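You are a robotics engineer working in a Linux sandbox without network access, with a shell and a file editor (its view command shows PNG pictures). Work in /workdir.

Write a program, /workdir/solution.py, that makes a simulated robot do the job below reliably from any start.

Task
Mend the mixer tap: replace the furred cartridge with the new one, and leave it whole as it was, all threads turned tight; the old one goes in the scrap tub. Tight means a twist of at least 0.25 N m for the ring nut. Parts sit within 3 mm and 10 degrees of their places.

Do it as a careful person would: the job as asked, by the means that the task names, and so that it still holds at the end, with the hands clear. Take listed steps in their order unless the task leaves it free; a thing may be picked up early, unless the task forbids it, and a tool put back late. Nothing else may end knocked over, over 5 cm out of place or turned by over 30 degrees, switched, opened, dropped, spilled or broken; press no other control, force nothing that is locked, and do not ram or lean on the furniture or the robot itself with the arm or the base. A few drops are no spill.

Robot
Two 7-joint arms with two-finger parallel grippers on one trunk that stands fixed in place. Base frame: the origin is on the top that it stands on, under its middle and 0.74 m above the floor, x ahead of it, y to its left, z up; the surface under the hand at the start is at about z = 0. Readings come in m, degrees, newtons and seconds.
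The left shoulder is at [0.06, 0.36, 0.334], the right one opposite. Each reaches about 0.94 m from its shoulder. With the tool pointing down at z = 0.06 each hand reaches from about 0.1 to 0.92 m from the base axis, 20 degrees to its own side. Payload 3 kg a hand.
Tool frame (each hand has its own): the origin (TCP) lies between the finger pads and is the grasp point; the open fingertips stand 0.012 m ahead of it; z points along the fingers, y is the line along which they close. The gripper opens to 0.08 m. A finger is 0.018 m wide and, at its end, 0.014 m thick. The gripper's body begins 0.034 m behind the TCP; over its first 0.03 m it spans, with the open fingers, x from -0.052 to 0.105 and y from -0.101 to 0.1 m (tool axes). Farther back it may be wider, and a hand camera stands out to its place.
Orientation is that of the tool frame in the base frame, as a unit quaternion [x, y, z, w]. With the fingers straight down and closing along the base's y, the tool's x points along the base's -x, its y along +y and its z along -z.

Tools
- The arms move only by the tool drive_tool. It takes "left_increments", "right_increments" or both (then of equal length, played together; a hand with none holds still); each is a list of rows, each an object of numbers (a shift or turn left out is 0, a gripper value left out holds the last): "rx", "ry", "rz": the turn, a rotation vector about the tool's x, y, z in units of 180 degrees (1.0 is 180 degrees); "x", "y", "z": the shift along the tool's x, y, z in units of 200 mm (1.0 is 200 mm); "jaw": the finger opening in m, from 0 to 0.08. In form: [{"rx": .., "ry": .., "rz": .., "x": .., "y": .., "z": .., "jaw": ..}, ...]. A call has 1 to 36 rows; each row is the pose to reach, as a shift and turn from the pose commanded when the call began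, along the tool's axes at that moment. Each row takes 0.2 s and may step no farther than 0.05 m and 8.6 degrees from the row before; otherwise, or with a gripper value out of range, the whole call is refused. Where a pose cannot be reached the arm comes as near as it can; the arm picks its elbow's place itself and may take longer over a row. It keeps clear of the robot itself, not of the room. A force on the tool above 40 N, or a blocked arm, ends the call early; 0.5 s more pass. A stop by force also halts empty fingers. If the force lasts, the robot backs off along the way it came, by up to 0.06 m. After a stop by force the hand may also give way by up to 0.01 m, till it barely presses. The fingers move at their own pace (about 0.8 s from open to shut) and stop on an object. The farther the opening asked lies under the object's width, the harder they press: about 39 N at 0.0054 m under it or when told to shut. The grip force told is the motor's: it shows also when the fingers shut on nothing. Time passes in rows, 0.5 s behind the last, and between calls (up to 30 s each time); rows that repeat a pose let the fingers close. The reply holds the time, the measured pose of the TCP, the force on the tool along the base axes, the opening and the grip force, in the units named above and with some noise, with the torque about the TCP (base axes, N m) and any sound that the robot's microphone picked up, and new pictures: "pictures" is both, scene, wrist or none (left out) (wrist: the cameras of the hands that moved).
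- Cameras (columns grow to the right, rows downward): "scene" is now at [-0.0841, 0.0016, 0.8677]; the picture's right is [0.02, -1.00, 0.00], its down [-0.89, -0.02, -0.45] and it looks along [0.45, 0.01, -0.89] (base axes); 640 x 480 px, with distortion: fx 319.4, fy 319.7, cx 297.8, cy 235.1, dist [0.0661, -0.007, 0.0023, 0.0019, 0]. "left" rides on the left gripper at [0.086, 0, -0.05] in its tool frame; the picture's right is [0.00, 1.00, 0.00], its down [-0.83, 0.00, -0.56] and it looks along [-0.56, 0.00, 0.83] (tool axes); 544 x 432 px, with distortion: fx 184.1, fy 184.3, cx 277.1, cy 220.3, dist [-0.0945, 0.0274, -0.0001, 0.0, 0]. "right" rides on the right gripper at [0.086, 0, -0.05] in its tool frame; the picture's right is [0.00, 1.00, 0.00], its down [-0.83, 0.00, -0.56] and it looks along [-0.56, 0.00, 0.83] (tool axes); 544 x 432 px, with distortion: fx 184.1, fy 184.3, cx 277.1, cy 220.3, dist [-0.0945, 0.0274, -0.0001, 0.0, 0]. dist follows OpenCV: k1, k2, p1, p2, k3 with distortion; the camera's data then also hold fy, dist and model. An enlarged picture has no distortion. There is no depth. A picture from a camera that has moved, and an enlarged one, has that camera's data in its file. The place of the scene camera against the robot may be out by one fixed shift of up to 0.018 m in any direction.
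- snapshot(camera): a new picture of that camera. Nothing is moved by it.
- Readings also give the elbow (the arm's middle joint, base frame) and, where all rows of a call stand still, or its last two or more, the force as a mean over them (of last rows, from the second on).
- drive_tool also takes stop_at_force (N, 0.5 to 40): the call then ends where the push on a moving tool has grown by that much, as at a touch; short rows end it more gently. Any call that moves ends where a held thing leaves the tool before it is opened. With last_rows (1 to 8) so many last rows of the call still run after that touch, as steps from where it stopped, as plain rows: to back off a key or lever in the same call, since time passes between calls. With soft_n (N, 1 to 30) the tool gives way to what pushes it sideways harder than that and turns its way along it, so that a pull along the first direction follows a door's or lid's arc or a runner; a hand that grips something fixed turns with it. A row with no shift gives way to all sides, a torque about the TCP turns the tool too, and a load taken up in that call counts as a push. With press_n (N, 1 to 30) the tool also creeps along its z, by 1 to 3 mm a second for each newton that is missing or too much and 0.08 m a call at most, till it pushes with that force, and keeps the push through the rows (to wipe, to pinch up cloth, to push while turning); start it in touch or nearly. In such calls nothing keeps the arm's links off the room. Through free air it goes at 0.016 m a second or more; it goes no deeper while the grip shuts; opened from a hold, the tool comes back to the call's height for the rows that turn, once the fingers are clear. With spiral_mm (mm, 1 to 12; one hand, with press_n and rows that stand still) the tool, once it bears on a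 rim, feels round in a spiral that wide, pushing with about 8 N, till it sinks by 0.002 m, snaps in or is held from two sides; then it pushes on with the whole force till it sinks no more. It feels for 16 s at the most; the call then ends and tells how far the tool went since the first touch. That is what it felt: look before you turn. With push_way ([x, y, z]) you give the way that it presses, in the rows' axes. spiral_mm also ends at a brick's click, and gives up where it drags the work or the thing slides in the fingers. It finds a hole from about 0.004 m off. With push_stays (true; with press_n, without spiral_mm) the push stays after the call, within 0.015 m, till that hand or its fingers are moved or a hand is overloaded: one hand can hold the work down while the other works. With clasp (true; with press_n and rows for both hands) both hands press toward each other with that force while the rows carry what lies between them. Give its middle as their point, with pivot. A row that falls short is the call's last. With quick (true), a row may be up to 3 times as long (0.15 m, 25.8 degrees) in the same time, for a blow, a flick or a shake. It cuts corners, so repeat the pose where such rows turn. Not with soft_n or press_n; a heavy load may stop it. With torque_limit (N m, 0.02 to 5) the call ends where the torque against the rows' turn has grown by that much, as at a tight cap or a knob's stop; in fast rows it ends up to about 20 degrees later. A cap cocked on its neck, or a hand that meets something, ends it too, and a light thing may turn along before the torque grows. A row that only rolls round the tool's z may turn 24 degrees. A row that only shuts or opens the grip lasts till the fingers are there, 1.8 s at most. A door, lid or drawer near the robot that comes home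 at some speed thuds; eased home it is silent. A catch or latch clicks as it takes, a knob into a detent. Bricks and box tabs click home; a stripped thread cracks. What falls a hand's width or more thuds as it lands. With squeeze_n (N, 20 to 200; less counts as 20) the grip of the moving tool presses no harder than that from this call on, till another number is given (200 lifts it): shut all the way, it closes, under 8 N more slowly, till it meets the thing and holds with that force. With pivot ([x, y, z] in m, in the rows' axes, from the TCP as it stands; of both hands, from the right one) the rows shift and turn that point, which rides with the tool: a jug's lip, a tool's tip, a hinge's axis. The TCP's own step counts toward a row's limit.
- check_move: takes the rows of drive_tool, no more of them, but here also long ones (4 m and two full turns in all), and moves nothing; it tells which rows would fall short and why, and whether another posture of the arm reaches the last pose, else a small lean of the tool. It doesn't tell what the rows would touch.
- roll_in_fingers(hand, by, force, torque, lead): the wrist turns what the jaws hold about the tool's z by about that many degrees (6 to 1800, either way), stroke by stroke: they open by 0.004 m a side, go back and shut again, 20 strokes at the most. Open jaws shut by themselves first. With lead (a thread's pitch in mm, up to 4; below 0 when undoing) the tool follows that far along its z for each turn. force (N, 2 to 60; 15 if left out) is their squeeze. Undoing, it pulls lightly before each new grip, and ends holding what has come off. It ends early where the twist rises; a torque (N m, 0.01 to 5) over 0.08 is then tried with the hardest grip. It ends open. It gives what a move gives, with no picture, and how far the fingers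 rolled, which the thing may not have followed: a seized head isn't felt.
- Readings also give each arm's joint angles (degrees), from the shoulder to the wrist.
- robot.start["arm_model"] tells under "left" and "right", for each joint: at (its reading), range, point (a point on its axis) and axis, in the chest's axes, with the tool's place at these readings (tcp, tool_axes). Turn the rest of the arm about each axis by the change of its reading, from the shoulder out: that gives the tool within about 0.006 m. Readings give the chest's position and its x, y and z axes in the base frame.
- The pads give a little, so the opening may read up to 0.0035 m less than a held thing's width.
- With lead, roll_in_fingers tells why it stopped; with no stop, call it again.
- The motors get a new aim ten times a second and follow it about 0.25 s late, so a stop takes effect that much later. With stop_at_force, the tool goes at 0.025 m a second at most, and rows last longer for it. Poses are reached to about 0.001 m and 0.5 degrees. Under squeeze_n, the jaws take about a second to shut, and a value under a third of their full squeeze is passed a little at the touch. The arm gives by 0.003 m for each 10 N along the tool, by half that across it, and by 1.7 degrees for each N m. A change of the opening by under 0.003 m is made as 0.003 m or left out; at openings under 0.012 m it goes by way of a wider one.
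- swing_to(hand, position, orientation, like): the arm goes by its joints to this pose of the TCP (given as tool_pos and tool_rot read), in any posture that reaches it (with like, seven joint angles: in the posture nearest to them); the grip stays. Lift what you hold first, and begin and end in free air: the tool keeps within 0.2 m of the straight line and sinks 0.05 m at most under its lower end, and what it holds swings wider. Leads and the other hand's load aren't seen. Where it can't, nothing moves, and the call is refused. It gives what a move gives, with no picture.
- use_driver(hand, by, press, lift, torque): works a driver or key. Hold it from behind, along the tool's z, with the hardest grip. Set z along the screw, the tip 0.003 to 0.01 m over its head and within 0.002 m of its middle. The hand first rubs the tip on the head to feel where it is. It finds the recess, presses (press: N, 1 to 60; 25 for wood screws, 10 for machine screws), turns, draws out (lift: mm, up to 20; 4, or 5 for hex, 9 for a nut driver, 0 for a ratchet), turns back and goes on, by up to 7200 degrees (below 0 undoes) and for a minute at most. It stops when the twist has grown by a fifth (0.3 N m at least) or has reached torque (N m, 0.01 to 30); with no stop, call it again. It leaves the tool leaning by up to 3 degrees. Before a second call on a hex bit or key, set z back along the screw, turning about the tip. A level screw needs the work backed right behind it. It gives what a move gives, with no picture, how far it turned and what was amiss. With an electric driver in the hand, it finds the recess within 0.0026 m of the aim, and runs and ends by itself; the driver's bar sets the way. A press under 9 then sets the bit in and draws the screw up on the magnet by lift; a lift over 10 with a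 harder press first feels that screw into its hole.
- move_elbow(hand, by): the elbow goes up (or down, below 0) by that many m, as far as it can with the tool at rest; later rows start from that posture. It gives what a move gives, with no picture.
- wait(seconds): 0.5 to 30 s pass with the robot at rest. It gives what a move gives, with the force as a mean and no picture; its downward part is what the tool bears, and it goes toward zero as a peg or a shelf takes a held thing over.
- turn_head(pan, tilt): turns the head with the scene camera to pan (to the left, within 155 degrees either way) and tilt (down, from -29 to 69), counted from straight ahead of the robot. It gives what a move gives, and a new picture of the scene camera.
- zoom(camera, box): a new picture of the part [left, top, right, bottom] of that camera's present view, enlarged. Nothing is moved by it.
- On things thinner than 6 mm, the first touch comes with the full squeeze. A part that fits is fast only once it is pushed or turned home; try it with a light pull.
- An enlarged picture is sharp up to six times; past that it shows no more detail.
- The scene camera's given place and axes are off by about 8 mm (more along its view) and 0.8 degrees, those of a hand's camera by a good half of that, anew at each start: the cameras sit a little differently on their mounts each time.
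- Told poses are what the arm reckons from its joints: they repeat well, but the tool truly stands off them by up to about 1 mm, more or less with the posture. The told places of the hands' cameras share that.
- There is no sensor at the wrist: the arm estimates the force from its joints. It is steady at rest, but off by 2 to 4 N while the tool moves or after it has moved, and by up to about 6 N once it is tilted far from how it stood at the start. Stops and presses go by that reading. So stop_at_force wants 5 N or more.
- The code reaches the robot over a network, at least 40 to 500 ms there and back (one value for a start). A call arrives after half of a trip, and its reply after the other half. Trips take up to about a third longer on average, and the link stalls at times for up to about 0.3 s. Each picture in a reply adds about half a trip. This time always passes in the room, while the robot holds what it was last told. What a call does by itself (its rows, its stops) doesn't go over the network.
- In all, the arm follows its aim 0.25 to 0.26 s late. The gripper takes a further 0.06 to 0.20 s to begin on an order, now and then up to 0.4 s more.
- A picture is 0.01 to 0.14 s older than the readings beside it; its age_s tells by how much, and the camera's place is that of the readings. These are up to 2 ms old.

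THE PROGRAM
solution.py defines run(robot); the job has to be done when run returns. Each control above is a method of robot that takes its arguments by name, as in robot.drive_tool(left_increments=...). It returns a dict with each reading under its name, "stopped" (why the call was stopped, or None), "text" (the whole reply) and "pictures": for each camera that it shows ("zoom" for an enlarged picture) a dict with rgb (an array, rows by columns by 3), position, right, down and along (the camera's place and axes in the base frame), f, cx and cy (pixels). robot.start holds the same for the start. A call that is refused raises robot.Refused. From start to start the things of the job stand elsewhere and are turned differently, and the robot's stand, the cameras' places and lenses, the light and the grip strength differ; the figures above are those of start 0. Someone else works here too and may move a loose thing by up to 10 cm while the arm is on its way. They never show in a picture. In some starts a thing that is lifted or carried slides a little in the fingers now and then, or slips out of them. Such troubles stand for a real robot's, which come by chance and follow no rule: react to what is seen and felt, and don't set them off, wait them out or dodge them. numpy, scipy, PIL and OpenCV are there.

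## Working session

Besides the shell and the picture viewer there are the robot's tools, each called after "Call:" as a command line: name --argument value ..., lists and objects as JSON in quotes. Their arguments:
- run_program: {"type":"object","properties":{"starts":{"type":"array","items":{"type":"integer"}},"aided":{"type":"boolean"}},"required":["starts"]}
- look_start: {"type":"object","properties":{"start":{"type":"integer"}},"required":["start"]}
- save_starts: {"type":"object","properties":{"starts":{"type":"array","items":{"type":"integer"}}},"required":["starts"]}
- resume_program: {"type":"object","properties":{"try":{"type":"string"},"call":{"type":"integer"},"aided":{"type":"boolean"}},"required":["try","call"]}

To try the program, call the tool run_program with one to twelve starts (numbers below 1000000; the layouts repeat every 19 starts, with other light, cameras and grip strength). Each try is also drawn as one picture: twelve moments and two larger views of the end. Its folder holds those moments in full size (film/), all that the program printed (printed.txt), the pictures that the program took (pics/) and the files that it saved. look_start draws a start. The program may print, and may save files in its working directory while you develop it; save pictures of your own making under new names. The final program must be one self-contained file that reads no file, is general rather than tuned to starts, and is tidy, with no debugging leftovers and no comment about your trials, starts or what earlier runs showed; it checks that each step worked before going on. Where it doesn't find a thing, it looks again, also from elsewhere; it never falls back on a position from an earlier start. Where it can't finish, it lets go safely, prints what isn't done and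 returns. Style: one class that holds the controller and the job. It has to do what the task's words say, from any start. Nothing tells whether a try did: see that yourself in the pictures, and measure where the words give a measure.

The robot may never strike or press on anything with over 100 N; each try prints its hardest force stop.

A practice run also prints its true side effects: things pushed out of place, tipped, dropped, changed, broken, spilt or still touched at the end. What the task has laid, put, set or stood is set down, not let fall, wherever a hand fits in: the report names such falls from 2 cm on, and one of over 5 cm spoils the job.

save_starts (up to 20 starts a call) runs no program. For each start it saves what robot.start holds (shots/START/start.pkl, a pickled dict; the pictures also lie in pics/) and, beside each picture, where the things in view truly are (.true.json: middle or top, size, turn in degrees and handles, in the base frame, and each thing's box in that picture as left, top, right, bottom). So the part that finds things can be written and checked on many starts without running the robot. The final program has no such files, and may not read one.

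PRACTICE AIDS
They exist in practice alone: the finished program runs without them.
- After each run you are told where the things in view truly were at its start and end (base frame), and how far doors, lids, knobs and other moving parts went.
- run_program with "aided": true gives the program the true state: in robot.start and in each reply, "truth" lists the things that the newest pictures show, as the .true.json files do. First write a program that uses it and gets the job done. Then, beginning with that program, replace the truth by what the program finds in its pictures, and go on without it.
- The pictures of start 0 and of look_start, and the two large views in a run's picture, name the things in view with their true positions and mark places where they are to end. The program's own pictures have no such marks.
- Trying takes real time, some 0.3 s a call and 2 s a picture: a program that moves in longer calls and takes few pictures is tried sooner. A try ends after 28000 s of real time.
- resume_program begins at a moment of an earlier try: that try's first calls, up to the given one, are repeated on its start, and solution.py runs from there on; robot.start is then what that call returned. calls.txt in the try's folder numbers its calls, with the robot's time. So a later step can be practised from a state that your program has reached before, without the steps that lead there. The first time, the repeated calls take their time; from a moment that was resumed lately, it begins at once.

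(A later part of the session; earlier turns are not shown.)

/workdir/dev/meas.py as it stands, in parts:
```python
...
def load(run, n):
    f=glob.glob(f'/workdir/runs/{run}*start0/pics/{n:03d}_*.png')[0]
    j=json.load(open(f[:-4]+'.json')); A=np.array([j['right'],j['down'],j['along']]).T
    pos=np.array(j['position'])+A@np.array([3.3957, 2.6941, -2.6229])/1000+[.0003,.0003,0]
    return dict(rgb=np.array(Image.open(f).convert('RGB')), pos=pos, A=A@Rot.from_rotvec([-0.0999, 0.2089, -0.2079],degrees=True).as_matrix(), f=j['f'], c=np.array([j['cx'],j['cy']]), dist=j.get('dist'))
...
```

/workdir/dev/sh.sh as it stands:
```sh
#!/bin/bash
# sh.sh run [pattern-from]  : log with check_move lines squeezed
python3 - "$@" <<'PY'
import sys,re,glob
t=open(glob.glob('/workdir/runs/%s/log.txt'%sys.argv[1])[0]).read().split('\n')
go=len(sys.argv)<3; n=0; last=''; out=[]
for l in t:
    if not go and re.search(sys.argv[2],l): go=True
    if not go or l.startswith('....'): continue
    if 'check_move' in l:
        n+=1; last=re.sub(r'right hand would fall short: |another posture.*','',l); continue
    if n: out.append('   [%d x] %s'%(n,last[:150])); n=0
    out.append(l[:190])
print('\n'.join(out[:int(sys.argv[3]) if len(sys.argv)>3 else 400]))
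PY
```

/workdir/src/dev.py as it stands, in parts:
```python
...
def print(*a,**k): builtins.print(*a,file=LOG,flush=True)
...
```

Call:
run_program --starts '[400,401,402,403,404,405,406,407,408,409,410,411]'

```text
start 400: the program ran to its end; ended at 1710 s after 831 calls; force stops 0; side effects: none; picture: runs/057_start400/film.png
truly, at the start (base frame, m): new cartridge middle [0.273, -0.073, 0.04], turned 28.0 degrees; dome cover middle [0.355, 0.05, 0.135], turned -90.0 degrees; mixer handle middle [0.318, 0.05, 0.174], turned -90.0 degrees; scrap tub top [0.308, -0.241, 0.004], turned 26.0 degrees; leaflet middle [0.567, -0.037, 0.133], turned -96.0 degrees
truly, at the end (base frame, m): dome cover middle [0.355, 0.05, 0.135], turned -99.0 degrees; mixer handle middle [0.318, 0.05, 0.174], turned -90.0 degrees; furred cartridge middle [0.307, -0.242, 0.044], turned -65.0 degrees; scrap tub top [0.308, -0.241, 0.004], turned 26.0 degrees; leaflet middle [0.572, -0.038, 0.133], turned -97.0 degrees; scrap tub middle [0.308, -0.241, 0.02], turned 26.0 degrees
Trying again: the handle slipped out of the fingers.
Trying again: the handle slipped out of the fingers.
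The tap is whole again with the new cartridge in it, and the old one is in the tub.

start 401: the program ran to its end; ended at 852 s after 563 calls; force stops 0; side effects: none; picture: runs/057_start401/film.png
truly, at the start (base frame, m): new cartridge middle [0.14, -0.027, 0.04], turned 134.0 degrees; dome cover middle [0.255, 0.2, 0.135], turned -90.0 degrees; mixer handle middle [0.218, 0.2, 0.174], turned -90.0 degrees; scrap tub top [0.18, -0.174, 0.004], turned -57.0 degrees; leaflet middle [0.476, 0.27, 0.133], turned -80.0 degrees
truly, at the end (base frame, m): dome cover middle [0.255, 0.2, 0.135], turned -98.0 degrees; mixer handle middle [0.218, 0.199, 0.174], turned -89.0 degrees; furred cartridge middle [0.184, -0.148, 0.044], turned -34.0 degrees; scrap tub top [0.18, -0.174, 0.004], turned -57.0 degrees; leaflet middle [0.476, 0.27, 0.133], turned -80.0 degrees
The tap is whole again with the new cartridge in it, and the old one is in the tub.

start 402: the program ran to its end; ended at 943 s after 560 calls; force stops 0; side effects: none; picture: runs/057_start402/film.png
truly, at the start (base frame, m): new cartridge middle [0.36, 0.01, 0.04], turned -115.0 degrees; dome cover middle [0.355, 0.15, 0.135], turned -90.0 degrees; mixer handle middle [0.318, 0.15, 0.174], turned -90.0 degrees; scrap tub top [0.369, -0.174, 0.004], turned -167.0 degrees; leaflet middle [0.67, 0.094, 0.133], turned -90.0 degrees; scrap tub middle [0.369, -0.174, 0.02], turned -167.0 degrees
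truly, at the end (base frame, m): new cartridge middle [0.353, 0.15, 0.134], turned -89.0 degrees; dome cover middle [0.355, 0.15, 0.135], turned -58.0 degrees; mixer handle middle [0.318, 0.15, 0.174], turned -89.0 degrees; furred cartridge middle [0.364, -0.169, 0.044], turned -58.0 degrees; scrap tub top [0.369, -0.174, 0.004], turned -167.0 degrees; leaflet middle [0.67, 0.094, 0.133], turned -90.0 degrees; scrap tub middle [0.369, -0.174, 0.02], turned -167.0 degrees
Trying again: the dome is no longer where it was.
The tap is whole again with the new cartridge in it, and the old one is in the tub.

start 403: the program ran to its end; ended at 1007 s after 645 calls; force stops 1, the hardest at 80 N; side effects: none; picture: runs/057_start403/film.png
truly, at the start (base frame, m): new cartridge middle [0.173, -0.158, 0.04], turned 153.0 degrees; dome cover middle [0.305, 0.05, 0.135], turned -90.0 degrees; mixer handle middle [0.268, 0.05, 0.174], turned -90.0 degrees; scrap tub top [0.318, -0.135, 0.004], turned -79.0 degrees; leaflet middle [0.516, -0.035, 0.133], turned -89.0 degrees; scrap tub middle [0.318, -0.135, 0.02], turned -79.0 degrees
truly, at the end (base frame, m): dome cover middle [0.305, 0.05, 0.135], turned -92.0 degrees; mixer handle middle [0.268, 0.05, 0.174], turned -90.0 degrees; furred cartridge middle [0.319, -0.14, 0.044], turned -50.0 degrees; scrap tub top [0.318, -0.135, 0.004], turned -79.0 degrees; leaflet middle [0.516, -0.035, 0.133], turned -89.0 degrees; scrap tub middle [0.318, -0.135, 0.02], turned -79.0 degrees
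The tap is whole again with the new cartridge in it, and the old one is in the tub.

start 404: the program ran to its end; ended at 1527 s after 1153 calls; force stops 0; side effects: none; picture: runs/057_start404/film.png
truly, at the start (base frame, m): new cartridge middle [0.406, 0.008, 0.04], turned 26.0 degrees; dome cover middle [0.355, 0.2, 0.135], turned -90.0 degrees; mixer handle middle [0.318, 0.2, 0.174], turned -90.0 degrees; scrap tub top [0.235, -0.148, 0.004], turned -79.0 degrees; leaflet middle [0.643, 0.177, 0.133], turned -84.0 degrees
truly, at the end (base frame, m): new cartridge middle [0.353, 0.2, 0.134], turned -91.0 degrees; dome cover middle [0.355, 0.2, 0.135], turned -58.0 degrees; mixer handle middle [0.318, 0.2, 0.174], turned -90.0 degrees; furred cartridge middle [0.236, -0.124, 0.044], turned -35.0 degrees; scrap tub top [0.235, -0.148, 0.004], turned -79.0 degrees; leaflet middle [0.643, 0.177, 0.133], turned -84.0 degrees
Trying again: the nut slipped out of the fingers.
Trying again: the arm was stopped on its way: out of reach.
Trying again: the nut slipped out of the fingers.
Trying again: the nut slipped out of the fingers.
Trying again: the arm was stopped on its way: out of reach.
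Trying again: the nut slipped out of the fingers.
Trying again: the nut slipped out of the fingers.
The tap is whole again with the new cartridge in it, and the old one is in the tub.

start 405: the program ran to its end; ended at 1051 s after 571 calls; force stops 1, the hardest at 40 N; side effects: none; picture: runs/057_start405/film.png
truly, at the start (base frame, m): new cartridge middle [0.112, 0.016, 0.04], turned 35.0 degrees; dome cover middle [0.355, 0.1, 0.135], turned -90.0 degrees; mixer handle middle [0.318, 0.1, 0.174], turned -90.0 degrees; scrap tub top [0.409, -0.103, 0.004], turned -74.0 degrees; leaflet middle [0.638, 0.114, 0.133], turned -91.0 degrees; scrap tub middle [0.409, -0.103, 0.02], turned -74.0 degrees
truly, at the end (base frame, m): dome cover middle [0.355, 0.1, 0.135], turned -89.0 degrees; mixer handle middle [0.318, 0.099, 0.174], turned -89.0 degrees; furred cartridge middle [0.409, -0.106, 0.044], turned -54.0 degrees; scrap tub top [0.409, -0.103, 0.004], turned -74.0 degrees; leaflet middle [0.638, 0.114, 0.133], turned -91.0 degrees; scrap tub middle [0.409, -0.103, 0.02], turned -74.0 degrees
The tap is whole again with the new cartridge in it, and the old one is in the tub.

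start 406: the program ran to its end; ended at 1049 s after 558 calls; force stops 0; side effects: none; picture: runs/057_start406/film.png
truly, at the start (base frame, m): new cartridge middle [0.221, 0.084, 0.04], turned 17.0 degrees; dome cover middle [0.355, 0.2, 0.135], turned -90.0 degrees; mixer handle middle [0.318, 0.2, 0.174], turned -90.0 degrees; scrap tub top [0.267, -0.169, 0.004], turned -107.0 degrees; leaflet middle [0.613, 0.213, 0.133], turned -103.0 degrees
truly, at the end (base frame, m): dome cover middle [0.355, 0.2, 0.135], turned -90.0 degrees; mixer handle middle [0.318, 0.2, 0.174], turned -91.0 degrees; furred cartridge middle [0.293, -0.16, 0.044], turned -48.0 degrees; scrap tub top [0.267, -0.169, 0.004], turned -107.0 degrees; leaflet middle [0.613, 0.213, 0.133], turned -103.0 degrees
The tap is whole again with the new cartridge in it, and the old one is in the tub.

start 407: the program ran to its end; ended at 853 s after 575 calls; force stops 0; side effects: none; picture: runs/057_start407/film.png
truly, at the start (base frame, m): new cartridge middle [0.358, -0.125, 0.04], turned -113.0 degrees; dome cover middle [0.355, 0.1, 0.135], turned -90.0 degrees; mixer handle middle [0.318, 0.1, 0.174], turned -90.0 degrees; scrap tub top [0.213, -0.113, 0.004], turned -74.0 degrees; leaflet middle [0.64, 0.04, 0.133], turned -84.0 degrees
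truly, at the end (base frame, m): new cartridge middle [0.354, 0.1, 0.134], turned -90.0 degrees; dome cover middle [0.355, 0.1, 0.135], turned -94.0 degrees; mixer handle middle [0.318, 0.1, 0.174], turned -90.0 degrees; furred cartridge middle [0.232, -0.114, 0.044], turned 27.0 degrees; scrap tub top [0.213, -0.113, 0.004], turned -74.0 degrees; leaflet middle [0.64, 0.04, 0.133], turned -84.0 degrees; scrap tub middle [0.213, -0.113, 0.02], turned -74.0 degrees
Trying again: the dome slipped out of the fingers.
Trying again: the ring is no longer where it was.
The tap is whole again with the new cartridge in it, and the old one is in the tub.

start 408: the program ran to its end; ended at 953 s after 616 calls; force stops 1, the hardest at 40 N; side effects: none; picture: runs/057_start408/film.png
truly, at the start (base frame, m): new cartridge middle [0.266, 0.037, 0.04], turned 164.0 degrees; dome cover middle [0.355, 0.1, 0.135], turned -90.0 degrees; mixer handle middle [0.318, 0.1, 0.174], turned -90.0 degrees; scrap tub top [0.369, -0.256, 0.004], turned -64.0 degrees; leaflet middle [0.556, 0.093, 0.133], turned -78.0 degrees; scrap tub middle [0.369, -0.256, 0.02], turned -64.0 degrees
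truly, at the end (base frame, m): dome cover middle [0.355, 0.1, 0.135], turned -90.0 degrees; mixer handle middle [0.318, 0.1, 0.174], turned -90.0 degrees; furred cartridge middle [0.366, -0.257, 0.044], turned -72.0 degrees; scrap tub top [0.369, -0.256, 0.004], turned -64.0 degrees; leaflet middle [0.556, 0.093, 0.133], turned -78.0 degrees
The tap is whole again with the new cartridge in it, and the old one is in the tub.

start 409: the program ran to its end; ended at 880 s after 614 calls; force stops 0; side effects: none; picture: runs/057_start409/film.png
truly, at the start (base frame, m): new cartridge middle [0.262, -0.143, 0.04], turned -176.0 degrees; dome cover middle [0.355, 0.1, 0.135], turned -90.0 degrees; mixer handle middle [0.318, 0.1, 0.174], turned -90.0 degrees; scrap tub top [0.168, 0.101, 0.004], turned 51.0 degrees; leaflet middle [0.562, 0.225, 0.133], turned -80.0 degrees
truly, at the end (base frame, m): new cartridge middle [0.354, 0.1, 0.134], turned -90.0 degrees; dome cover middle [0.355, 0.1, 0.135], turned -58.0 degrees; mixer handle middle [0.318, 0.1, 0.174], turned -90.0 degrees; furred cartridge middle [0.156, 0.113, 0.044], turned -74.0 degrees; scrap tub top [0.168, 0.101, 0.004], turned 51.0 degrees; leaflet middle [0.562, 0.225, 0.133], turned -80.0 degrees; scrap tub middle [0.168, 0.101, 0.02], turned 51.0 degrees
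Trying again: the new cartridge slipped out of the fingers.
The tap is whole again with the new cartridge in it, and the old one is in the tub.

start 410: the program ran to its end; ended at 927 s after 561 calls; force stops 0; side effects: none; picture: runs/057_start410/film.png
truly, at the start (base frame, m): new cartridge middle [0.229, -0.035, 0.04], turned -63.0 degrees; dome cover middle [0.355, 0.1, 0.135], turned -90.0 degrees; mixer handle middle [0.318, 0.1, 0.174], turned -90.0 degrees; scrap tub top [0.346, -0.23, 0.004], turned -105.0 degrees; leaflet middle [0.617, 0.112, 0.133], turned -87.0 degrees; scrap tub middle [0.346, -0.23, 0.02], turned -105.0 degrees
truly, at the end (base frame, m): dome cover middle [0.355, 0.1, 0.135], turned -89.0 degrees; mixer handle middle [0.318, 0.1, 0.174], turned -90.0 degrees; furred cartridge middle [0.349, -0.237, 0.044], turned -67.0 degrees; scrap tub top [0.346, -0.23, 0.004], turned -105.0 degrees; leaflet middle [0.617, 0.112, 0.133], turned -87.0 degrees; scrap tub middle [0.346, -0.23, 0.02], turned -105.0 degrees
The tap is whole again with the new cartridge in it, and the old one is in the tub.

start 411: the program ran to its end; ended at 834 s after 549 calls; force stops 0; side effects: none; picture: runs/057_start411/film.png
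truly, at the start (base frame, m): new cartridge middle [0.391, 0.034, 0.04], turned -160.0 degrees; dome cover middle [0.305, 0.15, 0.135], turned -90.0 degrees; mixer handle middle [0.268, 0.15, 0.174], turned -90.0 degrees; scrap tub top [0.273, -0.126, 0.004], turned 32.0 degrees; leaflet middle [0.58, 0.042, 0.133], turned -97.0 degrees
truly, at the end (base frame, m): new cartridge middle [0.304, 0.15, 0.134], turned -90.0 degrees; dome cover middle [0.305, 0.15, 0.135], turned -89.0 degrees; mixer handle middle [0.268, 0.15, 0.174], turned -90.0 degrees; furred cartridge middle [0.273, -0.13, 0.044], turned -43.0 degrees; scrap tub top [0.273, -0.126, 0.004], turned 32.0 degrees; leaflet middle [0.58, 0.042, 0.133], turned -97.0 degrees; scrap tub middle [0.273, -0.126, 0.02], turned 32.0 degrees
The tap is whole again with the new cartridge in it, and the old one is in the tub.
```

```bash
cd /workdir; cmp solution.py src/tap_v5.py && echo same; ls runs/057_start403; ls runs/057_start403/film runs/057_start403/pics | head -30; ls runs/057_start403/pics | wc -l; cat runs/057_start403/printed.txt; grep -v -E "^[0-9]+ [0-9.]+ s [a-z_]+$" runs/057_start403/calls.txt | head
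```

```text
same
calls.txt
film
film.png
pics
printed.txt
solution.py
runs/057_start403/film:
00_0s.png
01_36s.png
02_75s.png
03_113s.png
04_161s.png
05_224s.png
06_347s.png
07_483s.png
08_636s.png
09_745s.png
10_872s.png
11_1007s.png

runs/057_start403/pics:
000_left.json
000_left.png
000_right.json
000_right.png
000_scene.json
000_scene.png
004_scene.json
004_scene.png
009_right.json
009_right.png
013_zoom.json
013_zoom.png
018_zoom.json
018_zoom.png
022_zoom.json
222
The tap is whole again with the new cartridge in it, and the old one is in the tub.
```

View /workdir/runs/057_start403/film.png

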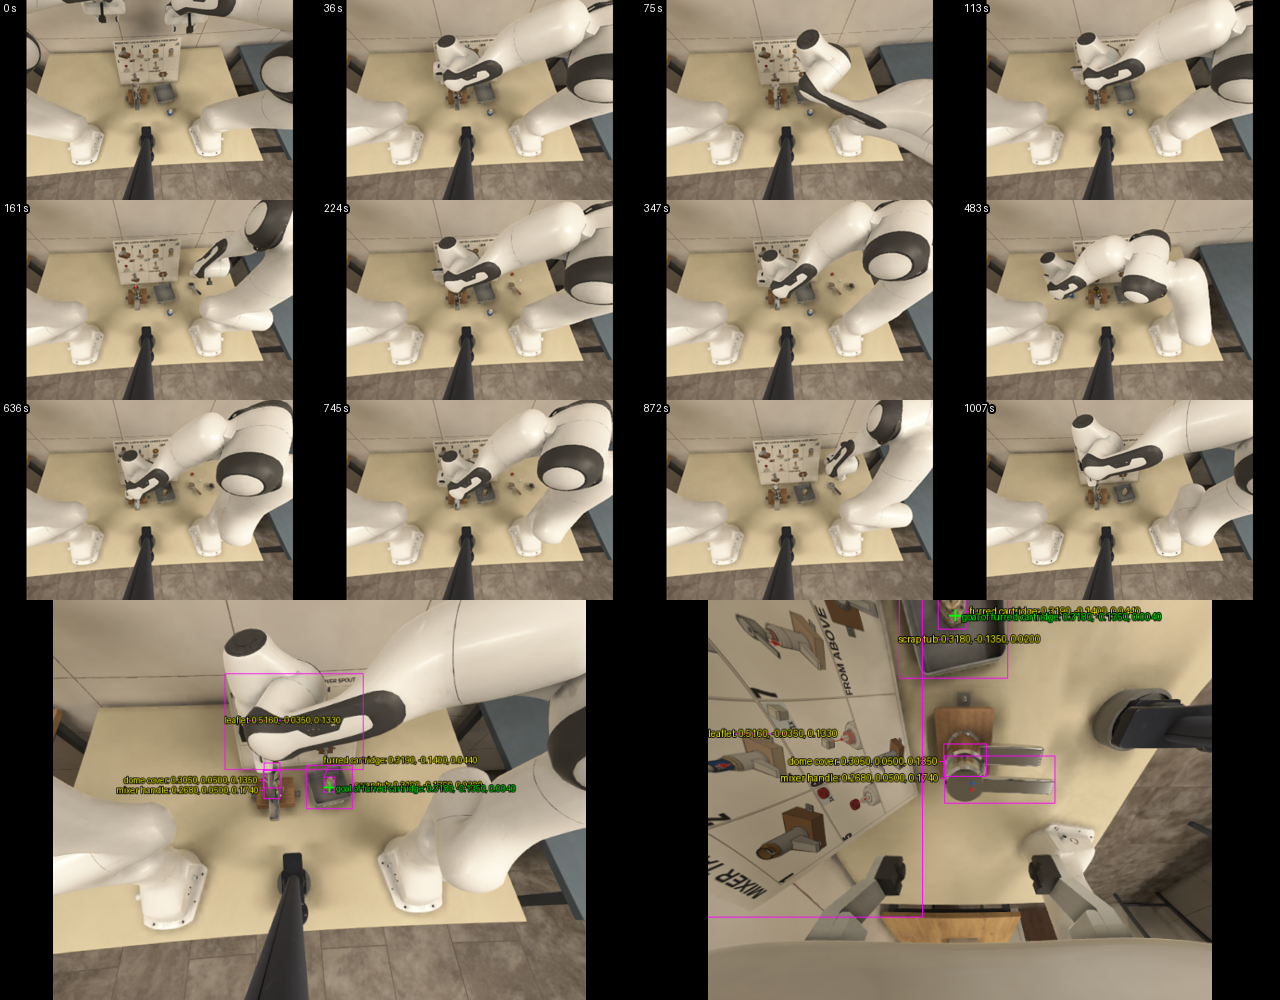

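```bash
cd /workdir; python dev/mk.py; grep -h -o -E "hardest press[^|]*|stops so far[^|]*" -r runs/0[0-2]*/printed.txt | sort | uniq -c | sort -rn | head -5; grep -n "hardest" src/dev.py | cut -c1-80
```

```text
     18 stops so far: 1, the hardest at 71 N']
      1 stops so far: 1, the hardest at 71 N', 'stopped in row 8 (right hand): the force on the tool passed its limit at 71 N (the readings are from after the stop); the commanded pose is now the measured one']
      1 stops so far: 1, the hardest at 71 N', 'stopped in row 3 (right hand): force']
      1 stops so far: 1, the hardest at 40 N', 'stopped in row 6 (right hand): the force on the tool passed its limit at 40 N (the readings are from after the stop); the commanded pose is now the measured one'] z 0.0146 F [-2.3, 0.3, 1.2] w 0.0485
      1 hardest press of base, trunk or arm so far: 44 N', 'stops so far: 1'] z 0.2694 F [-0.4, 0.7, -1.0] w 0.0699
43:        extra=[x for x in r["text"].split("\n") if not x.startswith(("right j
```

Call:
run_program --starts '[403,400]' --aided true

```text
start 403: the program ran to its end; ended at 980 s after 622 calls; force stops 0; side effects: none; picture: runs/058_start403/film.png
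truly, at the start (base frame, m): new cartridge middle [0.173, -0.158, 0.04], turned 153.0 degrees; dome cover middle [0.305, 0.05, 0.135], turned -90.0 degrees; mixer handle middle [0.268, 0.05, 0.174], turned -90.0 degrees; scrap tub top [0.318, -0.135, 0.004], turned -79.0 degrees; leaflet middle [0.516, -0.035, 0.133], turned -89.0 degrees; scrap tub middle [0.318, -0.135, 0.02], turned -79.0 degrees
truly, at the end (base frame, m): dome cover middle [0.305, 0.05, 0.135], turned -90.0 degrees; mixer handle middle [0.268, 0.05, 0.174], turned -90.0 degrees; furred cartridge middle [0.316, -0.14, 0.044], turned -50.0 degrees; scrap tub top [0.318, -0.135, 0.004], turned -79.0 degrees; leaflet middle [0.516, -0.035, 0.133], turned -89.0 degrees; scrap tub middle [0.318, -0.135, 0.02], turned -79.0 degrees
The tap is whole again with the new cartridge in it, and the old one is in the tub.

start 400: the program ran to its end; ended at 837 s after 555 calls; force stops 0; side effects: none; picture: runs/058_start400/film.png
truly, at the start (base frame, m): new cartridge middle [0.273, -0.073, 0.04], turned 28.0 degrees; dome cover middle [0.355, 0.05, 0.135], turned -90.0 degrees; mixer handle middle [0.318, 0.05, 0.174], turned -90.0 degrees; scrap tub top [0.308, -0.241, 0.004], turned 26.0 degrees; leaflet middle [0.567, -0.037, 0.133], turned -96.0 degrees
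truly, at the end (base frame, m): dome cover middle [0.355, 0.05, 0.135], turned -97.0 degrees; mixer handle middle [0.318, 0.05, 0.174], turned -90.0 degrees; furred cartridge middle [0.313, -0.241, 0.044], turned -64.0 degrees; scrap tub top [0.308, -0.241, 0.004], turned 26.0 degrees; leaflet middle [0.567, -0.037, 0.133], turned -96.0 degrees; scrap tub middle [0.308, -0.241, 0.02], turned 26.0 degrees
The tap is whole again with the new cartridge in it, and the old one is in the tub.
```

```bash
cd /workdir; cp src/tap_v5.py solution.py; python - <<'E'
import json,glob,os,numpy as np
def seq(run):
    C=[l.split() for l in open(f'runs/{run}/calls.txt')]
    P={int(os.path.basename(f).split('_')[0]):json.load(open(f)) for f in glob.glob(f'runs/{run}/pics/*.json') if 'true' not in f}
    t=0; out=''
    for c in C:
        n=int(c[0]); d=float(c[1])-t; t=float(c[1])
        if n in P and P[n].get('position') is not None: out+=' [%d %s %s]\n'%(n,c[3][0],np.round(P[n]['position'],2).tolist())
        else: out+=' %s%.1f'%({'drive_tool':'','check_move':'c','move_elbow':'e','wait':'w','swing_to':'S'}.get(c[3],c[3]),d)
    return out
s=seq('057_start403'); import re
print(re.sub(r'\n \[(\d+) z [^\]]*\]\]',r' z',s))
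E
```

```text
 5.2 2.5 snapshot0.1 [4 c [-0.09, -0.0, 0.86]]
 4.8 1.1 snapshot0.2 c0.2 [9 d [0.3, 0.08, 0.4]]
 1.0 zoom0.2 c0.8 [13 d [0.22, 0.06, 0.33]]
 1.0 zoom0.2 c0.4 1.5 [18 d [0.22, 0.05, 0.27]]
 zoom0.2 c0.4 3.3 [22 d [0.28, 0.05, 0.28]]
 zoom0.1 c0.5 1.3 1.0 [27 z [0.31, -0.03, 0.27]]
 c0.4 3.4 1.1 [31 z [0.3, 0.02, 0.28]]
 c0.6 1.2 1.1 zoom0.2 [36 c [0.39, 0.05, 0.27]]
 2.5 1.1 snapshot0.2 [40 z [0.39, 0.05, 0.32]]
 zoom3.0 c2.9 3.3 1.1 [45 s [0.32, 0.26, 0.4]] z z
 c3.2 2.5 1.0 snapshot0.2 [52 z [0.44, -0.08, 0.39]] z
 c2.8 [55 d [0.44, -0.08, 0.39]]
 e1.5 0.9 1.0 snapshot0.2 [60 z [0.3, 0.08, 0.39]]
 [61 c [0.3, 0.08, 0.39]]
 [62 d [0.3, 0.08, 0.39]]
 1.1 snapshot0.2 zoom0.4 c2.8 1.5 1.0 snapshot0.2 [70 z [0.3, -0.22, 0.4]]
 [71 c [0.3, -0.22, 0.4]]
 3.0 1.1 zoom0.2 c1.4 [76 d [0.3, 0.05, 0.32]]
 [77 d [0.3, 0.05, 0.32]]
 zoom0.2 c2.8 3.4 1.1 [82 z [0.3, 0.08, 0.39]]
 [83 d [0.3, 0.08, 0.39]]
 1.1 1.0 2.9 2.0 [88 z [0.17, -0.16, 0.21]]
 1.7 1.3 snapshot0.1 c1.1 [93 d [0.26, -0.16, 0.2]]
 1.1 zoom0.1 2.7 2.4 [98 d [0.22, 0.05, 0.28]]
 1.9 zoom0.1 c0.5 3.9 1.1 zoom0.1 1.1 [106 d [0.22, 0.05, 0.23]]
 1.1 1.1 [109 d [0.22, 0.05, 0.26]]
 1.5 zoom0.2 1.6 1.1 [114 s [0.29, -0.38, 0.11]]
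 c1.5 4.8 1.3 zoom0.1 2.5 [120 d [0.29, -0.38, 0.13]]
 1.5 1.7 zoom0.1 c0.8 [125 d [0.22, 0.05, 0.27]]
 1.1 zoom0.2 1.0 2.3 1.1 1.1 1.0 [133 d [0.22, 0.05, 0.23]]
 zoom0.1 1.7 [136 d [0.22, 0.05, 0.26]]
 snapshot0.2 c1.5 5.1 1.1 [141 z [0.33, -0.41, 0.11]]
 2.5 2.5 1.2 1.7 zoom0.2 [147 c [0.33, -0.41, 0.11]]
 5.3 1.0 zoom0.2 [151 d [0.22, 0.05, 0.26]]
 1.1 1.1 2.7 1.4 zoom0.2 1.7 1.9 [159 s [0.22, 0.05, 0.22]]
 c1.2 6.1 [162 d [0.22, 0.05, 0.25]]
 zoom0.2 2.5 2.2 1.3 [167 d [0.47, -0.45, 0.11]]
 zoom0.2 c0.4 5.0 e2.3 0.9 [173 d [0.47, -0.45, 0.1]]
 S1.7 c0.6 2.0 [177 d [0.22, 0.05, 0.24]]
 zoom0.1 1.1 2.3 2.0 1.0 1.7 [184 d [0.22, 0.05, 0.19]]
 4.0 1.2 [187 d [0.22, 0.05, 0.26]]
 1.1 4.1 2.0 4.1 [192 d [0.27, -0.47, 0.12]]
 0.9 1.0 4.1 1.7 4.1 [198 d [0.27, -0.47, 0.12]]
 0.9 1.1 4.1 1.9 4.1 1.2 0.9 1.1 4.0 1.8 [209 d [0.22, 0.05, 0.23]]
 1.2 0.9 1.1 4.0 2.0 4.1 1.2 0.9 1.1 4.0 1.3 4.1 1.1 0.9 1.1 4.2 1.8 4.0 1.2 0.9 1.1 4.0 1.5 4.1 1.3 zoom0.3 1.6 1.5 snapshot0.2 c1.8 5.8 1.1 1.1 zoom0.1 2.5 2.5 1.5 1.7 zoom0.1 c0.9 5.1 1.1 zoom0.1 1.1 1.1 3.2 1.5 zoom0.2 1.6 1.7 snapshot0.2 c0.4 3.0 1.1 zoom0.2 snapshot0.4 2.5 2.4 1.4 2.1 snapshot0.2 zoom0.4 c0.4 [273 d [0.39, 0.04, 0.2]]
 e1.3 0.9 [276 d [0.39, 0.04, 0.25]]
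 zoom0.2 c1.0 3.4 1.1 zoom0.2 [282 d [0.39, -0.44, 0.11]]
 1.1 1.1 1.0 3.1 [287 d [0.39, -0.44, 0.11]]
 1.5 zoom0.1 1.7 [291 d [0.22, 0.05, 0.27]]
 snapshot0.2 snapshot0.3 c0.9 5.3 1.1 [297 z [0.22, 0.05, 0.2]]
 2.6 2.2 [300 d [0.22, 0.05, 0.26]]
 2.0 zoom0.2 c0.4 [304 d [0.25, -0.2, 0.16]]
 [305 m [0.25, -0.2, 0.16]]
 0.8 1.1 zoom0.2 c2.2 [310 d [0.25, -0.2, 0.17]]
 [311 d [0.25, -0.2, 0.17]]
 1.1 zoom0.1 1.1 1.1 1.1 1.1 [318 d [0.17, -0.16, 0.2]]
 1.1 1.6 zoom0.1 [322 d [0.19, -0.21, 0.21]]
 1.1 snapshot0.2 c0.3 3.1 1.1 zoom0.2 1.4 [330 d [0.19, -0.21, 0.15]]
 1.1 5.5 [333 d [0.19, -0.21, 0.18]]
 [334 d [0.19, -0.21, 0.18]]
 2.1 c0.1 1.3 1.1 [339 z [0.37, 0.25, 0.19]]
 c0.2 3.3 1.1 zoom0.1 [344 c [0.37, 0.25, 0.21]]
 5.2 1.1 zoom0.2 c1.7 3.6 [350 m [0.32, 0.23, 0.2]]
 0.8 1.3 zoom0.2 1.0 1.1 [356 d [0.24, 0.26, 0.17]]
 2.2 1.1 1.1 1.9 zoom0.2 1.7 1.0 [364 s [0.24, 0.26, 0.11]]
 c0.4 5.6 [367 d [0.24, 0.26, 0.14]]
 zoom0.1 1.4 1.0 [371 d [0.22, 0.03, 0.25]]
 1.0 6.3 1.0 4.7 1.1 1.8 7.7 1.5 4.0 1.8 5.3 [383 d [0.22, 0.05, 0.27]]
 4.1 1.5 5.3 [387 d [0.3, -0.04, 0.27]]
 1.2 1.3 1.3 [391 d [0.48, -0.44, 0.14]]
 1.3 1.3 1.2 1.3 1.3 1.2 [398 d [0.4, -0.4, 0.11]]
 1.2 1.3 1.3 1.3 1.6 0.9 3.4 [406 d [0.4, -0.4, 0.07]]
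 5.6 1.1 [409 d [0.4, -0.4, 0.1]]
 1.8 2.0 1.3 [413 d [0.22, 0.05, 0.25]]
 1.3 1.3 1.2 1.3 1.3 1.3 1.2 1.3 1.3 1.2 1.3 1.3 1.3 1.3 1.5 0.8 2.1 2.0 5.3 1.2 4.1 1.4 5.4 1.2 4.1 1.4 5.3 1.1 4.1 1.4 4.9 1.3 1.3 1.3 1.2 1.3 1.3 1.2 1.3 1.3 1.2 1.5 0.8 3.9 1.8 0.9 1.3 1.3 1.2 1.3 1.3 1.2 1.3 1.2 1.3 1.5 1.9 c0.1 2.7 1.1 zoom0.1 c0.3 3.3 1.0 zoom0.2 c0.5 4.5 1.0 zoom0.2 c0.8 1.4 1.1 zoom0.2 c2.2 1.6 1.4 zoom0.2 1.1 1.1 1.0 1.1 2.7 1.0 1.1 1.1 1.4 zoom0.2 1.7 1.0 snapshot0.2 c0.4 7.6 e2.0 0.8 1.1 zoom0.2 1.3 7.3 3.4 1.2 1.9 c0.2 1.2 e1.0 0.9 1.1 zoom0.2 c0.2 3.3 e1.1 0.8 [525 d [0.3, -0.04, 0.27]]
 zoom0.2 c0.5 3.2 [529 m [0.22, 0.05, 0.27]]
 0.9 1.0 S5.0 [533 c [0.36, -0.47, 0.16]]
 5.7 1.1 zoom0.1 [537 c [0.27, -0.48, 0.16]]
 4.7 1.2 zoom0.2 1.1 [542 d [0.27, -0.45, 0.12]]
 1.0 2.3 1.5 zoom0.1 1.7 1.0 snapshot0.2 c0.4 5.8 [552 d [0.27, -0.45, 0.08]]
 zoom0.1 1.3 [555 d [0.27, -0.45, 0.1]]
 1.1 1.0 3.9 1.4 1.7 [561 c [0.22, 0.07, 0.26]]
 1.7 1.0 zoom0.2 c0.3 3.2 1.1 zoom0.1 c0.5 3.3 e2.1 0.8 [573 d [0.22, 0.05, 0.27]]
 S1.3 c0.1 5.3 1.1 zoom0.1 [579 c [0.3, -0.04, 0.27]]
 1.6 1.3 zoom0.2 1.0 1.1 1.0 2.3 1.1 1.4 [589 z [0.48, -0.37, 0.14]]
 1.6 1.1 snapshot0.2 [593 c [0.52, -0.44, 0.1]]
 5.1 1.1 zoom0.2 1.3 2.0 4.9 [600 d [0.52, -0.44, 0.06]]
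 1.7 c0.2 [603 d [0.52, -0.44, 0.09]]
 1.1 zoom0.2 c0.3 [607 d [0.23, 0.01, 0.25]]
 1.1 zoom0.1 c0.7 3.1 1.1 zoom0.1 c1.1 2.8 1.2 zoom0.2 [618 d [0.22, 0.05, 0.27]]
 1.1 1.0 1.1 [622 d [0.3, -0.04, 0.27]]
 1.8 zoom0.2 1.6 1.1 snapshot0.2 c0.3 4.6 1.0 zoom0.2 [632 d [0.42, -0.41, 0.14]]
 3.7 3.2 1.5 1.9 [637 c [0.33, -0.41, 0.11]]
 1.0 1.1 zoom0.2 c0.2 3.3 1.0 [644 z [0.33, -0.41, 0.07]]
 2.6
```

```bash
cd /workdir; cat dev/ev.sh; dev/sh.sh 058_start403 "STEP scrap" 130 | cut -c1-170
```

```text
#!/bin/bash
# ev.sh RUN : events of each start
for d in /workdir/runs/$1_*; do echo "== $(basename $d) $(grep -a STEP $d/log.txt | tail -1 | cut -c1-12)"; grep -ah "UNSEEN\|DRAG\|TUMBLED\|IN THE WAY\|Trying\|SLID\|DROPPED\|NOT SEATED\|PUSH HOME\|left the tool\|Could not\|Error\|SHIFTED\|time cap" $d/log.txt | cut -c1-${2:-130}; done
 397.5 #248 STEP scrap old cartridge
 397.5 #248   options old cartridge 152 [[39.5, 0.049, 0.0, 0.0, 0.0], [44.5, 0.049, 15.0, 0.0, 0.0], [44.5, 0.049, -15.0, 0.0, 0.0]]
 397.5 #249   grasp old cartridge [0.049 0.    0.    0.   ] [ 0.3046  0.0501  0.2143  0.3011 -0.    ]
 404.6 #252   look old cartridge q 0.76 at [0.3045 0.0501 0.0953] yaw 0.3 tilt 0.0 | err [ 0.2  0.1 -0.2] yaw 0 tilt 0
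 412.8 #258   hold old cartridge q 0.77 seen-grasp [-0.5  0.2  0.6] pitch 0.0  err [ 0.3 -0.2 -0.2] yaw 0 tilt 0
 421.1 #265   hold old cartridge q 0.96 seen-grasp [-0.8  0.2  0.2] pitch 0.7  err [0.3 0.5 0.4] yaw 1 tilt 0
 426.4 #268       drive_tool stopped in row 7 : force z 0.0624 F [-0.2, -0.5, 1.5] w 0.0238
 426.4 #268   descend True over 0.3 side [-0.2  0.3] [ 0.3174 -0.1391  0.0621 40.6401 -0.0003]
 429.7 #272   look old cartridge q 0.96 at [ 0.3167 -0.1384  0.0043] yaw 40.5 tilt 0.3 | err [-0.1  0.7 -0.2] yaw 1 tilt 0
 429.7 #272 STEP put_on new cartridge
 429.7 #272   LOSE new cartridge ['pick']
 435.4 #278   inspect new cartridge [ 0.1725 -0.1598  0.    ] [] q 0.84 at [ 0.1721 -0.1598  0.    ] yaw -116.6 tilt 0.0 | err [-0.3 -0.6 -0.5] yaw 0 tilt 0
 435.4 #278   options new cartridge 106 [[159.5, 0.049, 135.0, 30.0, 0.0], [159.5, 0.049, -135.0, 30.0, 0.0], [164.5, 0.049, 150.0, 30.0, 0.0]]
 435.4 #279   grasp new cartridge [  0.0489 135.      30.       0.    ] [ 0.1721 -0.1598  0.119  18.3947 30.    ]
 440.1 #282   look new cartridge q 0.73 at [ 0.1719 -0.1595  0.0004] yaw -118.1 tilt 0.0 | err [-0.5 -0.3 -0.1] yaw -1 tilt 0
 447.1 #287   hold new cartridge q 0.66 seen-grasp [ 0.3  0.1 -0.4] pitch 30.2  err [-0.6 -0.  -0.1] yaw -2 tilt 0
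 459.5 #296   hold new cartridge q 0.63 seen-grasp [-0.2  0.1 -0.2] pitch 30.3  err [-0.5  1.1 -0. ] yaw -2 tilt 0
 464.7 #298       drive_tool stopped in row 9 : force z 0.0589 F [1.5, -0.5, -1.1] w 0.0238
 464.7 #298   descend True over 0.4 side [0.1 0.3] [  0.325    0.235    0.0585 195.466   30.0396]
 468.2 #301   look new cartridge q 0.67 at [0.3251 0.2349 0.    ] yaw 61.8 tilt 0.0 | err [-0.5  0.8 -0.5] yaw -0 tilt 0
 468.2 #301   LOSE new cartridge ['pick']
 473.8 #307   inspect new cartridge [0.3251 0.2349 0.    ] [] q 0.78 at [0.325  0.2353 0.    ] yaw 61.1 tilt 0.0 | err [-0.7  1.1 -0.5] yaw -1 tilt 0
 473.8 #307   options new cartridge 416 [[39.5, 0.049, 0.0, 0.0, 0.0], [44.5, 0.049, -15.0, 0.0, 0.0], [44.5, 0.049, 15.0, 0.0, 0.0]]
 473.8 #308   grasp new cartridge [0.049 0.    0.    0.   ] [ 0.325   0.2353  0.119  61.0885 -0.    ]
 481.1 #311   look new cartridge q 0.78 at [0.3252 0.2351 0.0002] yaw 63.0 tilt 0.0 | err [-0.4  0.9 -0.3] yaw 1 tilt 0
 490.3 #318   hold new cartridge q 0.74 seen-grasp [-1.1  0.2  0.4] pitch 0.6  err [-0.4  1.  -0.3] yaw 1 tilt 0
 497.9 #325   hold new cartridge q 0.74 seen-grasp [-0.6  0.1  0.5] pitch 0.0  err [ 0.2 -0.4  0. ] yaw 1 tilt 0
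 508.1 #330   descend True over -0.2 side [0.4 0. ] [ 0.3038  0.0501  0.1538  0.276  -0.3311]
 511.3 #331       drive_tool stopped in row 13 : force z 0.1526 F [0.8, -2.8, -0.6] w 0.0238
 511.3 #331   pressed by 1.0 of -0.2 [0.8, -2.8, -0.6]
 521.9 #341   on tap? new cartridge q 0.70 at [0.3046 0.0506 0.095 ] yaw -1.1 tilt 0.0 | err [-0.7  0.6 -0.5] yaw -0 tilt 0
 521.9 #341   SEATED new cartridge [ 0.1  0.5 -0.3]
 521.9 #341 STEP put_on nut
 521.9 #341   LOSE nut ['pick']
 529.5 #345   inspect nut [ 0.4741 -0.4396  0.    ] [] q 1.00 at [ 0.4747 -0.4395  0.    ] yaw 0.5 tilt 0.0 | err [0.7 0.5 0.2] yaw 40 tilt 0
 529.5 #345   options nut 350 [[34.17, 0.073, -30.0, 0.0, 0.0], [37.852, 0.073, 30.0, 0.0, 0.0], [39.141, 0.073, 0.0, 0.0, 0.0]]
 529.5 #346   grasp nut [  0.0726 -30.       0.       0.    ] [  0.4747  -0.4395   0.055  -29.4704  -0.    ]
 538.1 #351   look nut q 0.88 at [ 0.4745 -0.4397 -0.001 ] yaw 0.5 tilt 0.0 | err [ 0.5  0.3 -0.8] yaw 40 tilt 0
 543.8 #355   hold nut q 0.83 seen-grasp [ 0.6  0.2 -0.9] pitch 0.1  err [ 0.4  0.2 -0.8] yaw 40 tilt 0
 554.1 #362   hold nut q 0.77 seen-grasp [ 0.7  0.1 -0.9] pitch 0.1  err [ 0.4 -0.1 -0.5] yaw 40 tilt 0
 564.0 #366       drive_tool stopped in row 28 : force z 0.1456 F [1.6, 0.0, -1.1] w 0.0476
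 564.0 #366   descend True over 4.2 side [0.5 0.1] [0.3045 0.0501 0.1414 0.2261 0.    ]
 614.0 #383       drive_tool stopped in row 4 : the torque grew by the amount asked; the commanded pose is now the measured one z 0.1441 F [1.9, -2.0, -1.0] w 0.0483
 635.8 #400   tighten by 32 twist 0.10 [0.21, 0.1, 0.15, 0.17, 0.15, 0.11, 0.08, 0.06, 0.17, 0.18, 0.12, 0.04, 0.15, 0.0, 0.13, 0.14, 0.1] grip 35.2
 694.7 #420       drive_tool stopped in row 15 : the torque grew by the amount asked; the commanded pose is now the measured one z 0.1406 F [2.2, -2.4, -0.9] w 0.0483
 712.9 #434   tighten by 26 twist 0.43 [0.4, 0.48, 0.52, 0.41, 0.56, 0.6, 0.4, 0.48, 0.23, 0.32, 0.59, 0.5, 0.71, 0.23] grip 35.2
 719.8 #438       drive_tool stopped in row 2 : the torque grew by the amount asked; the commanded pose is now the measured one z 0.1418 F [0.0, -1.0, 0.1] w 0.0483
 733.1 #448   tighten by 18 twist 0.52 [0.47, 0.31, 0.29, 0.08, 0.16, 0.36, 0.63, 0.41, 0.66, 0.13] grip 35.0
 743.7 #457   on tap? nut q 0.68 at [0.3045 0.05   0.1269] yaw 0.3 tilt 0.0 | err [-0.5 -0.   0.1] yaw 10 tilt 0
 743.7 #457   SEATED nut [-0.1 -0.1  0.1]
 743.7 #457 STEP put_on dome
 743.7 #457   LOSE dome ['pick']
 753.5 #465   inspect dome [ 0.3546 -0.4705  0.    ] [0.63 0.66] q 0.66 at [ 0.3548 -0.4709  0.    ] yaw -0.0 tilt 0.0 | err [-0.2  0.1  0. ] yaw 0 tilt 0
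 753.5 #465   options dome 334 [[19.0, 0.08, 0.0, 0.0, 0.0], [24.0, 0.08, 15.0, 0.0, 0.0], [24.0, 0.08, -15.0, 0.0, 0.0]]
 753.5 #466   grasp dome [0.0798 0.     0.     0.    ] [ 0.3548 -0.4709  0.074   0.     -0.    ]
 758.2 #469   look dome q 0.67 at [ 0.3549 -0.4708 -0.0003] yaw -0.0 tilt 0.0 | err [-0.1  0.2 -0.3] yaw 0 tilt 0
 766.1 #475   hold dome q 0.78 seen-grasp [ 0.5  0.2 -0.3] pitch 0.3  err [-0.1  0.9 -0.3] yaw -0 tilt 0
 776.8 #480   POSTURE True drive_tool [149.5, 53.6, -94.2, 135.8, 60.0, 67.2, 17.1] ['insert']
 780.4 #484   hold dome q 0.72 seen-grasp [ 0.4  0.2 -0.3] pitch 0.1  err [-0.4  0.1 -0.7] yaw 0 tilt 0
 792.5 #489       drive_tool stopped in row 32 : force z 0.1437 F [1.0, -1.6, -2.3] w 0.0549
 792.5 #489   descend True over 0.9 side [0.1 0.4] [ 0.3045  0.0501  0.1428  0.8743 -0.2298]
 795.6 #490       drive_tool heard: snap | stopped in row 12 : force z 0.1398 F [2.1, -2.2, -0.2] w 0.0549
 795.6 #490   pressed by 3.9 of 0.9 [2.1, -2.2, -0.2]
 809.9 #504   on tap? dome q 0.57 at [0.3044 0.0501 0.1179] yaw 0.3 tilt 0.0 | err [-0.6  0.1 -0.1] yaw 0 tilt 0
 809.9 #504   SEATED dome [-0.2 -0.  -0.1]
 809.9 #504 STEP put_on ring
 822.0 #510   POSTURE False swing_to [37.4, -14.3, 20.4, 129.2, 5.5, 64.1, 54.4] []
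 822.0 #510   UNWOUND [160.8, 13.6, -101.7, 138.8, 18.4, 45.9, -44.2] [37.4, -14.3, 20.4, 129.2, 5.5, 64.1, 54.4]
 822.0 #510   LOSE ring ['pick']
 829.0 #514   inspect ring [ 0.4746 -0.3659  0.    ] [] q 0.94 at [ 0.4748 -0.3661  0.    ] yaw 90.2 tilt 0.0 | err [-0.2 -0.1  0. ] yaw 0 tilt 0
 829.0 #514   options ring 324 [[23.006, 0.048, 30.0, 0.0, 0.0], [27.405, 0.048, 60.0, 0.0, 0.0], [30.344, 0.048, 45.0, 0.0, 0.0]]
 829.0 #515   grasp ring [ 0.0484 30.      0.      0.    ] [  0.4748  -0.3661   0.053  120.234   -0.    ]
 836.6 #518   look ring q 0.85 at [ 0.4749 -0.366   0.0004] yaw 90.2 tilt 0.0 | err [-0.1  0.   0.4] yaw 0 tilt 0
 844.8 #525   hold ring q 0.67 seen-grasp [-0.9  0.1  0.6] pitch 0.3  err [-0.3 -0.1  0.4] yaw 0 tilt 0
 855.1 #532   hold ring q 0.81 seen-grasp [-0.6  0.2  0.4] pitch 0.0  err [-0.8  0.1  0.4] yaw 0 tilt 0
 863.5 #537       drive_tool stopped in row 15 : force z 0.1661 F [2.9, -0.6, -0.8] w 0.0238
 863.5 #537   descend True over 0.2 side [0.1 0.5] [ 0.3045  0.05    0.1659 30.3218  0.1417]
 874.1 #547   on tap? ring q 0.76 at [0.3052 0.0508 0.1528] yaw 0.3 tilt 0.0 | err [-0.8 -0.2 -0.2] yaw 0 tilt 0
 874.1 #547   SEATED ring [ 0.6  0.7 -0.2]
 874.1 #547 STEP put_on adapter
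 883.2 #553   UNWOUND [-0.6, -5.7, 59.8, 139.5, 7.3, 43.5, -36.3] [55.0, -13.2, 3.8, 129.0, 1.3, 64.3, 58.2]
 883.2 #553   LOSE adapter ['pick']
 889.7 #557   inspect adapter [ 0.4138 -0.4099  0.    ] [] q 0.73 at [ 0.4141 -0.4103  0.    ] yaw 0.6 tilt 0.0 | err [ 0.1 -0.3  0. ] yaw 1 tilt 0
 889.7 #557   options adapter 70 [[28.0, 0.039, 0.0, 0.0, 0.0], [56.572, 0.039, 0.0, 15.0, 0.0], [58.0, 0.039, 90.0, 0.0, 0.0]]
 889.7 #558   grasp adapter [0.0389 0.     0.     0.    ] [ 0.4141 -0.4103  0.056   0.6162 -0.    ]
 893.4 #561   look adapter q 0.73 at [ 0.414  -0.41   -0.0001] yaw -0.3 tilt 0.0 | err [ 0.   0.  -0.1] yaw -0 tilt 0
 898.6 #565   hold adapter q 0.73 seen-grasp [ 0.6  0.2 -0.2] pitch 1.3  err [ 0.  -0.1 -0.1] yaw -0 tilt 0
 907.9 #572   hold adapter q 0.71 seen-grasp [-0.9  0.2  0.5] pitch 0.6  err [-0.8  0.3  0.3] yaw 0 tilt 0
 914.7 #577       drive_tool stopped in row 7 : force z 0.1865 F [1.8, -0.4, -2.6] w 0.0147
 914.7 #577   descend True over 7.3 side [0.3 0.4] [ 0.3046  0.0501  0.1792  0.3644 -0.2292]
 919.8 #578       drive_tool stopped in row 22 : force z 0.1792 F [1.0, -0.8, -1.0] w 0.0147
 919.8 #578   pressed by 7.3 of 7.3 [1.0, -0.8, -1.0]
 930.3 #588   on tap? adapter q 0.70 at [0.3048 0.0506 0.1631] yaw 0.0 tilt 0.0 | err [-1.2 -0.4  0.1] yaw 0 tilt 0
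 930.3 #588   SEATED adapter [0.2 0.5 0.1]
 930.3 #588 STEP put_on handle
 930.3 #588   LOSE handle ['pick']
 935.3 #592   inspect handle [ 0.3693 -0.3354  0.    ] [] q 0.84 at [ 0.3701 -0.3352  0.    ] yaw 29.9 tilt 0.0 | err [ 1.5  0.6 -0. ] yaw -0 tilt 0
 935.3 #592   options handle 172 [[15.5, 0.07, 0.0, 0.0, 0.0], [20.5, 0.07, -15.0, 0.0, 0.0], [20.5, 0.07, 15.0, 0.0, 0.0]]
 935.3 #593   grasp handle [0.07 0.   0.   0.  ] [ 0.3701 -0.3352  0.075  29.8755 -0.    ]
 940.6 #596   look handle q 0.80 at [ 0.37   -0.3352 -0.0003] yaw 30.0 tilt 0.0 | err [ 1.4  0.6 -0.3] yaw -0 tilt 0
 948.0 #601   hold handle q 0.76 seen-grasp [ 0.8  0.2 -0.4] pitch 0.1  err [ 1.4  0.5 -0.3] yaw -0 tilt 0
 958.5 #608   hold handle q 0.70 seen-grasp [ 0.6  0.2 -0.5] pitch 0.3  err [ 1.  -0.6 -0.9] yaw 1 tilt 0
 963.8 #610   descend True over 0.8 side [0.5 0.7] [0.3046 0.0501 0.1756 0.1239 0.1108]
 967.0 #611       drive_tool heard: snap | stopped in row 13 : force z 0.1752 F [2.0, -1.9, -2.6] w 0.0458
 967.0 #611   pressed by 1.2 of 0.8 [2.0, -1.9, -2.6]
 977.5 #621   on tap? handle q 0.74 at [0.3045 0.05   0.1558] yaw 0.3 tilt 0.0 | err [-0.  -0.1 -0.2] yaw 0 tilt 0
 977.5 #621   SEATED handle [-0.1 -0.  -0.2]
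 977.5 #621 STEP scrap old cartridge
 977.5 #621 STEP withdraw
The tap is whole again with the new cartridge in it, and the old one is in the tub.
real 794 s cpu 63 s
```

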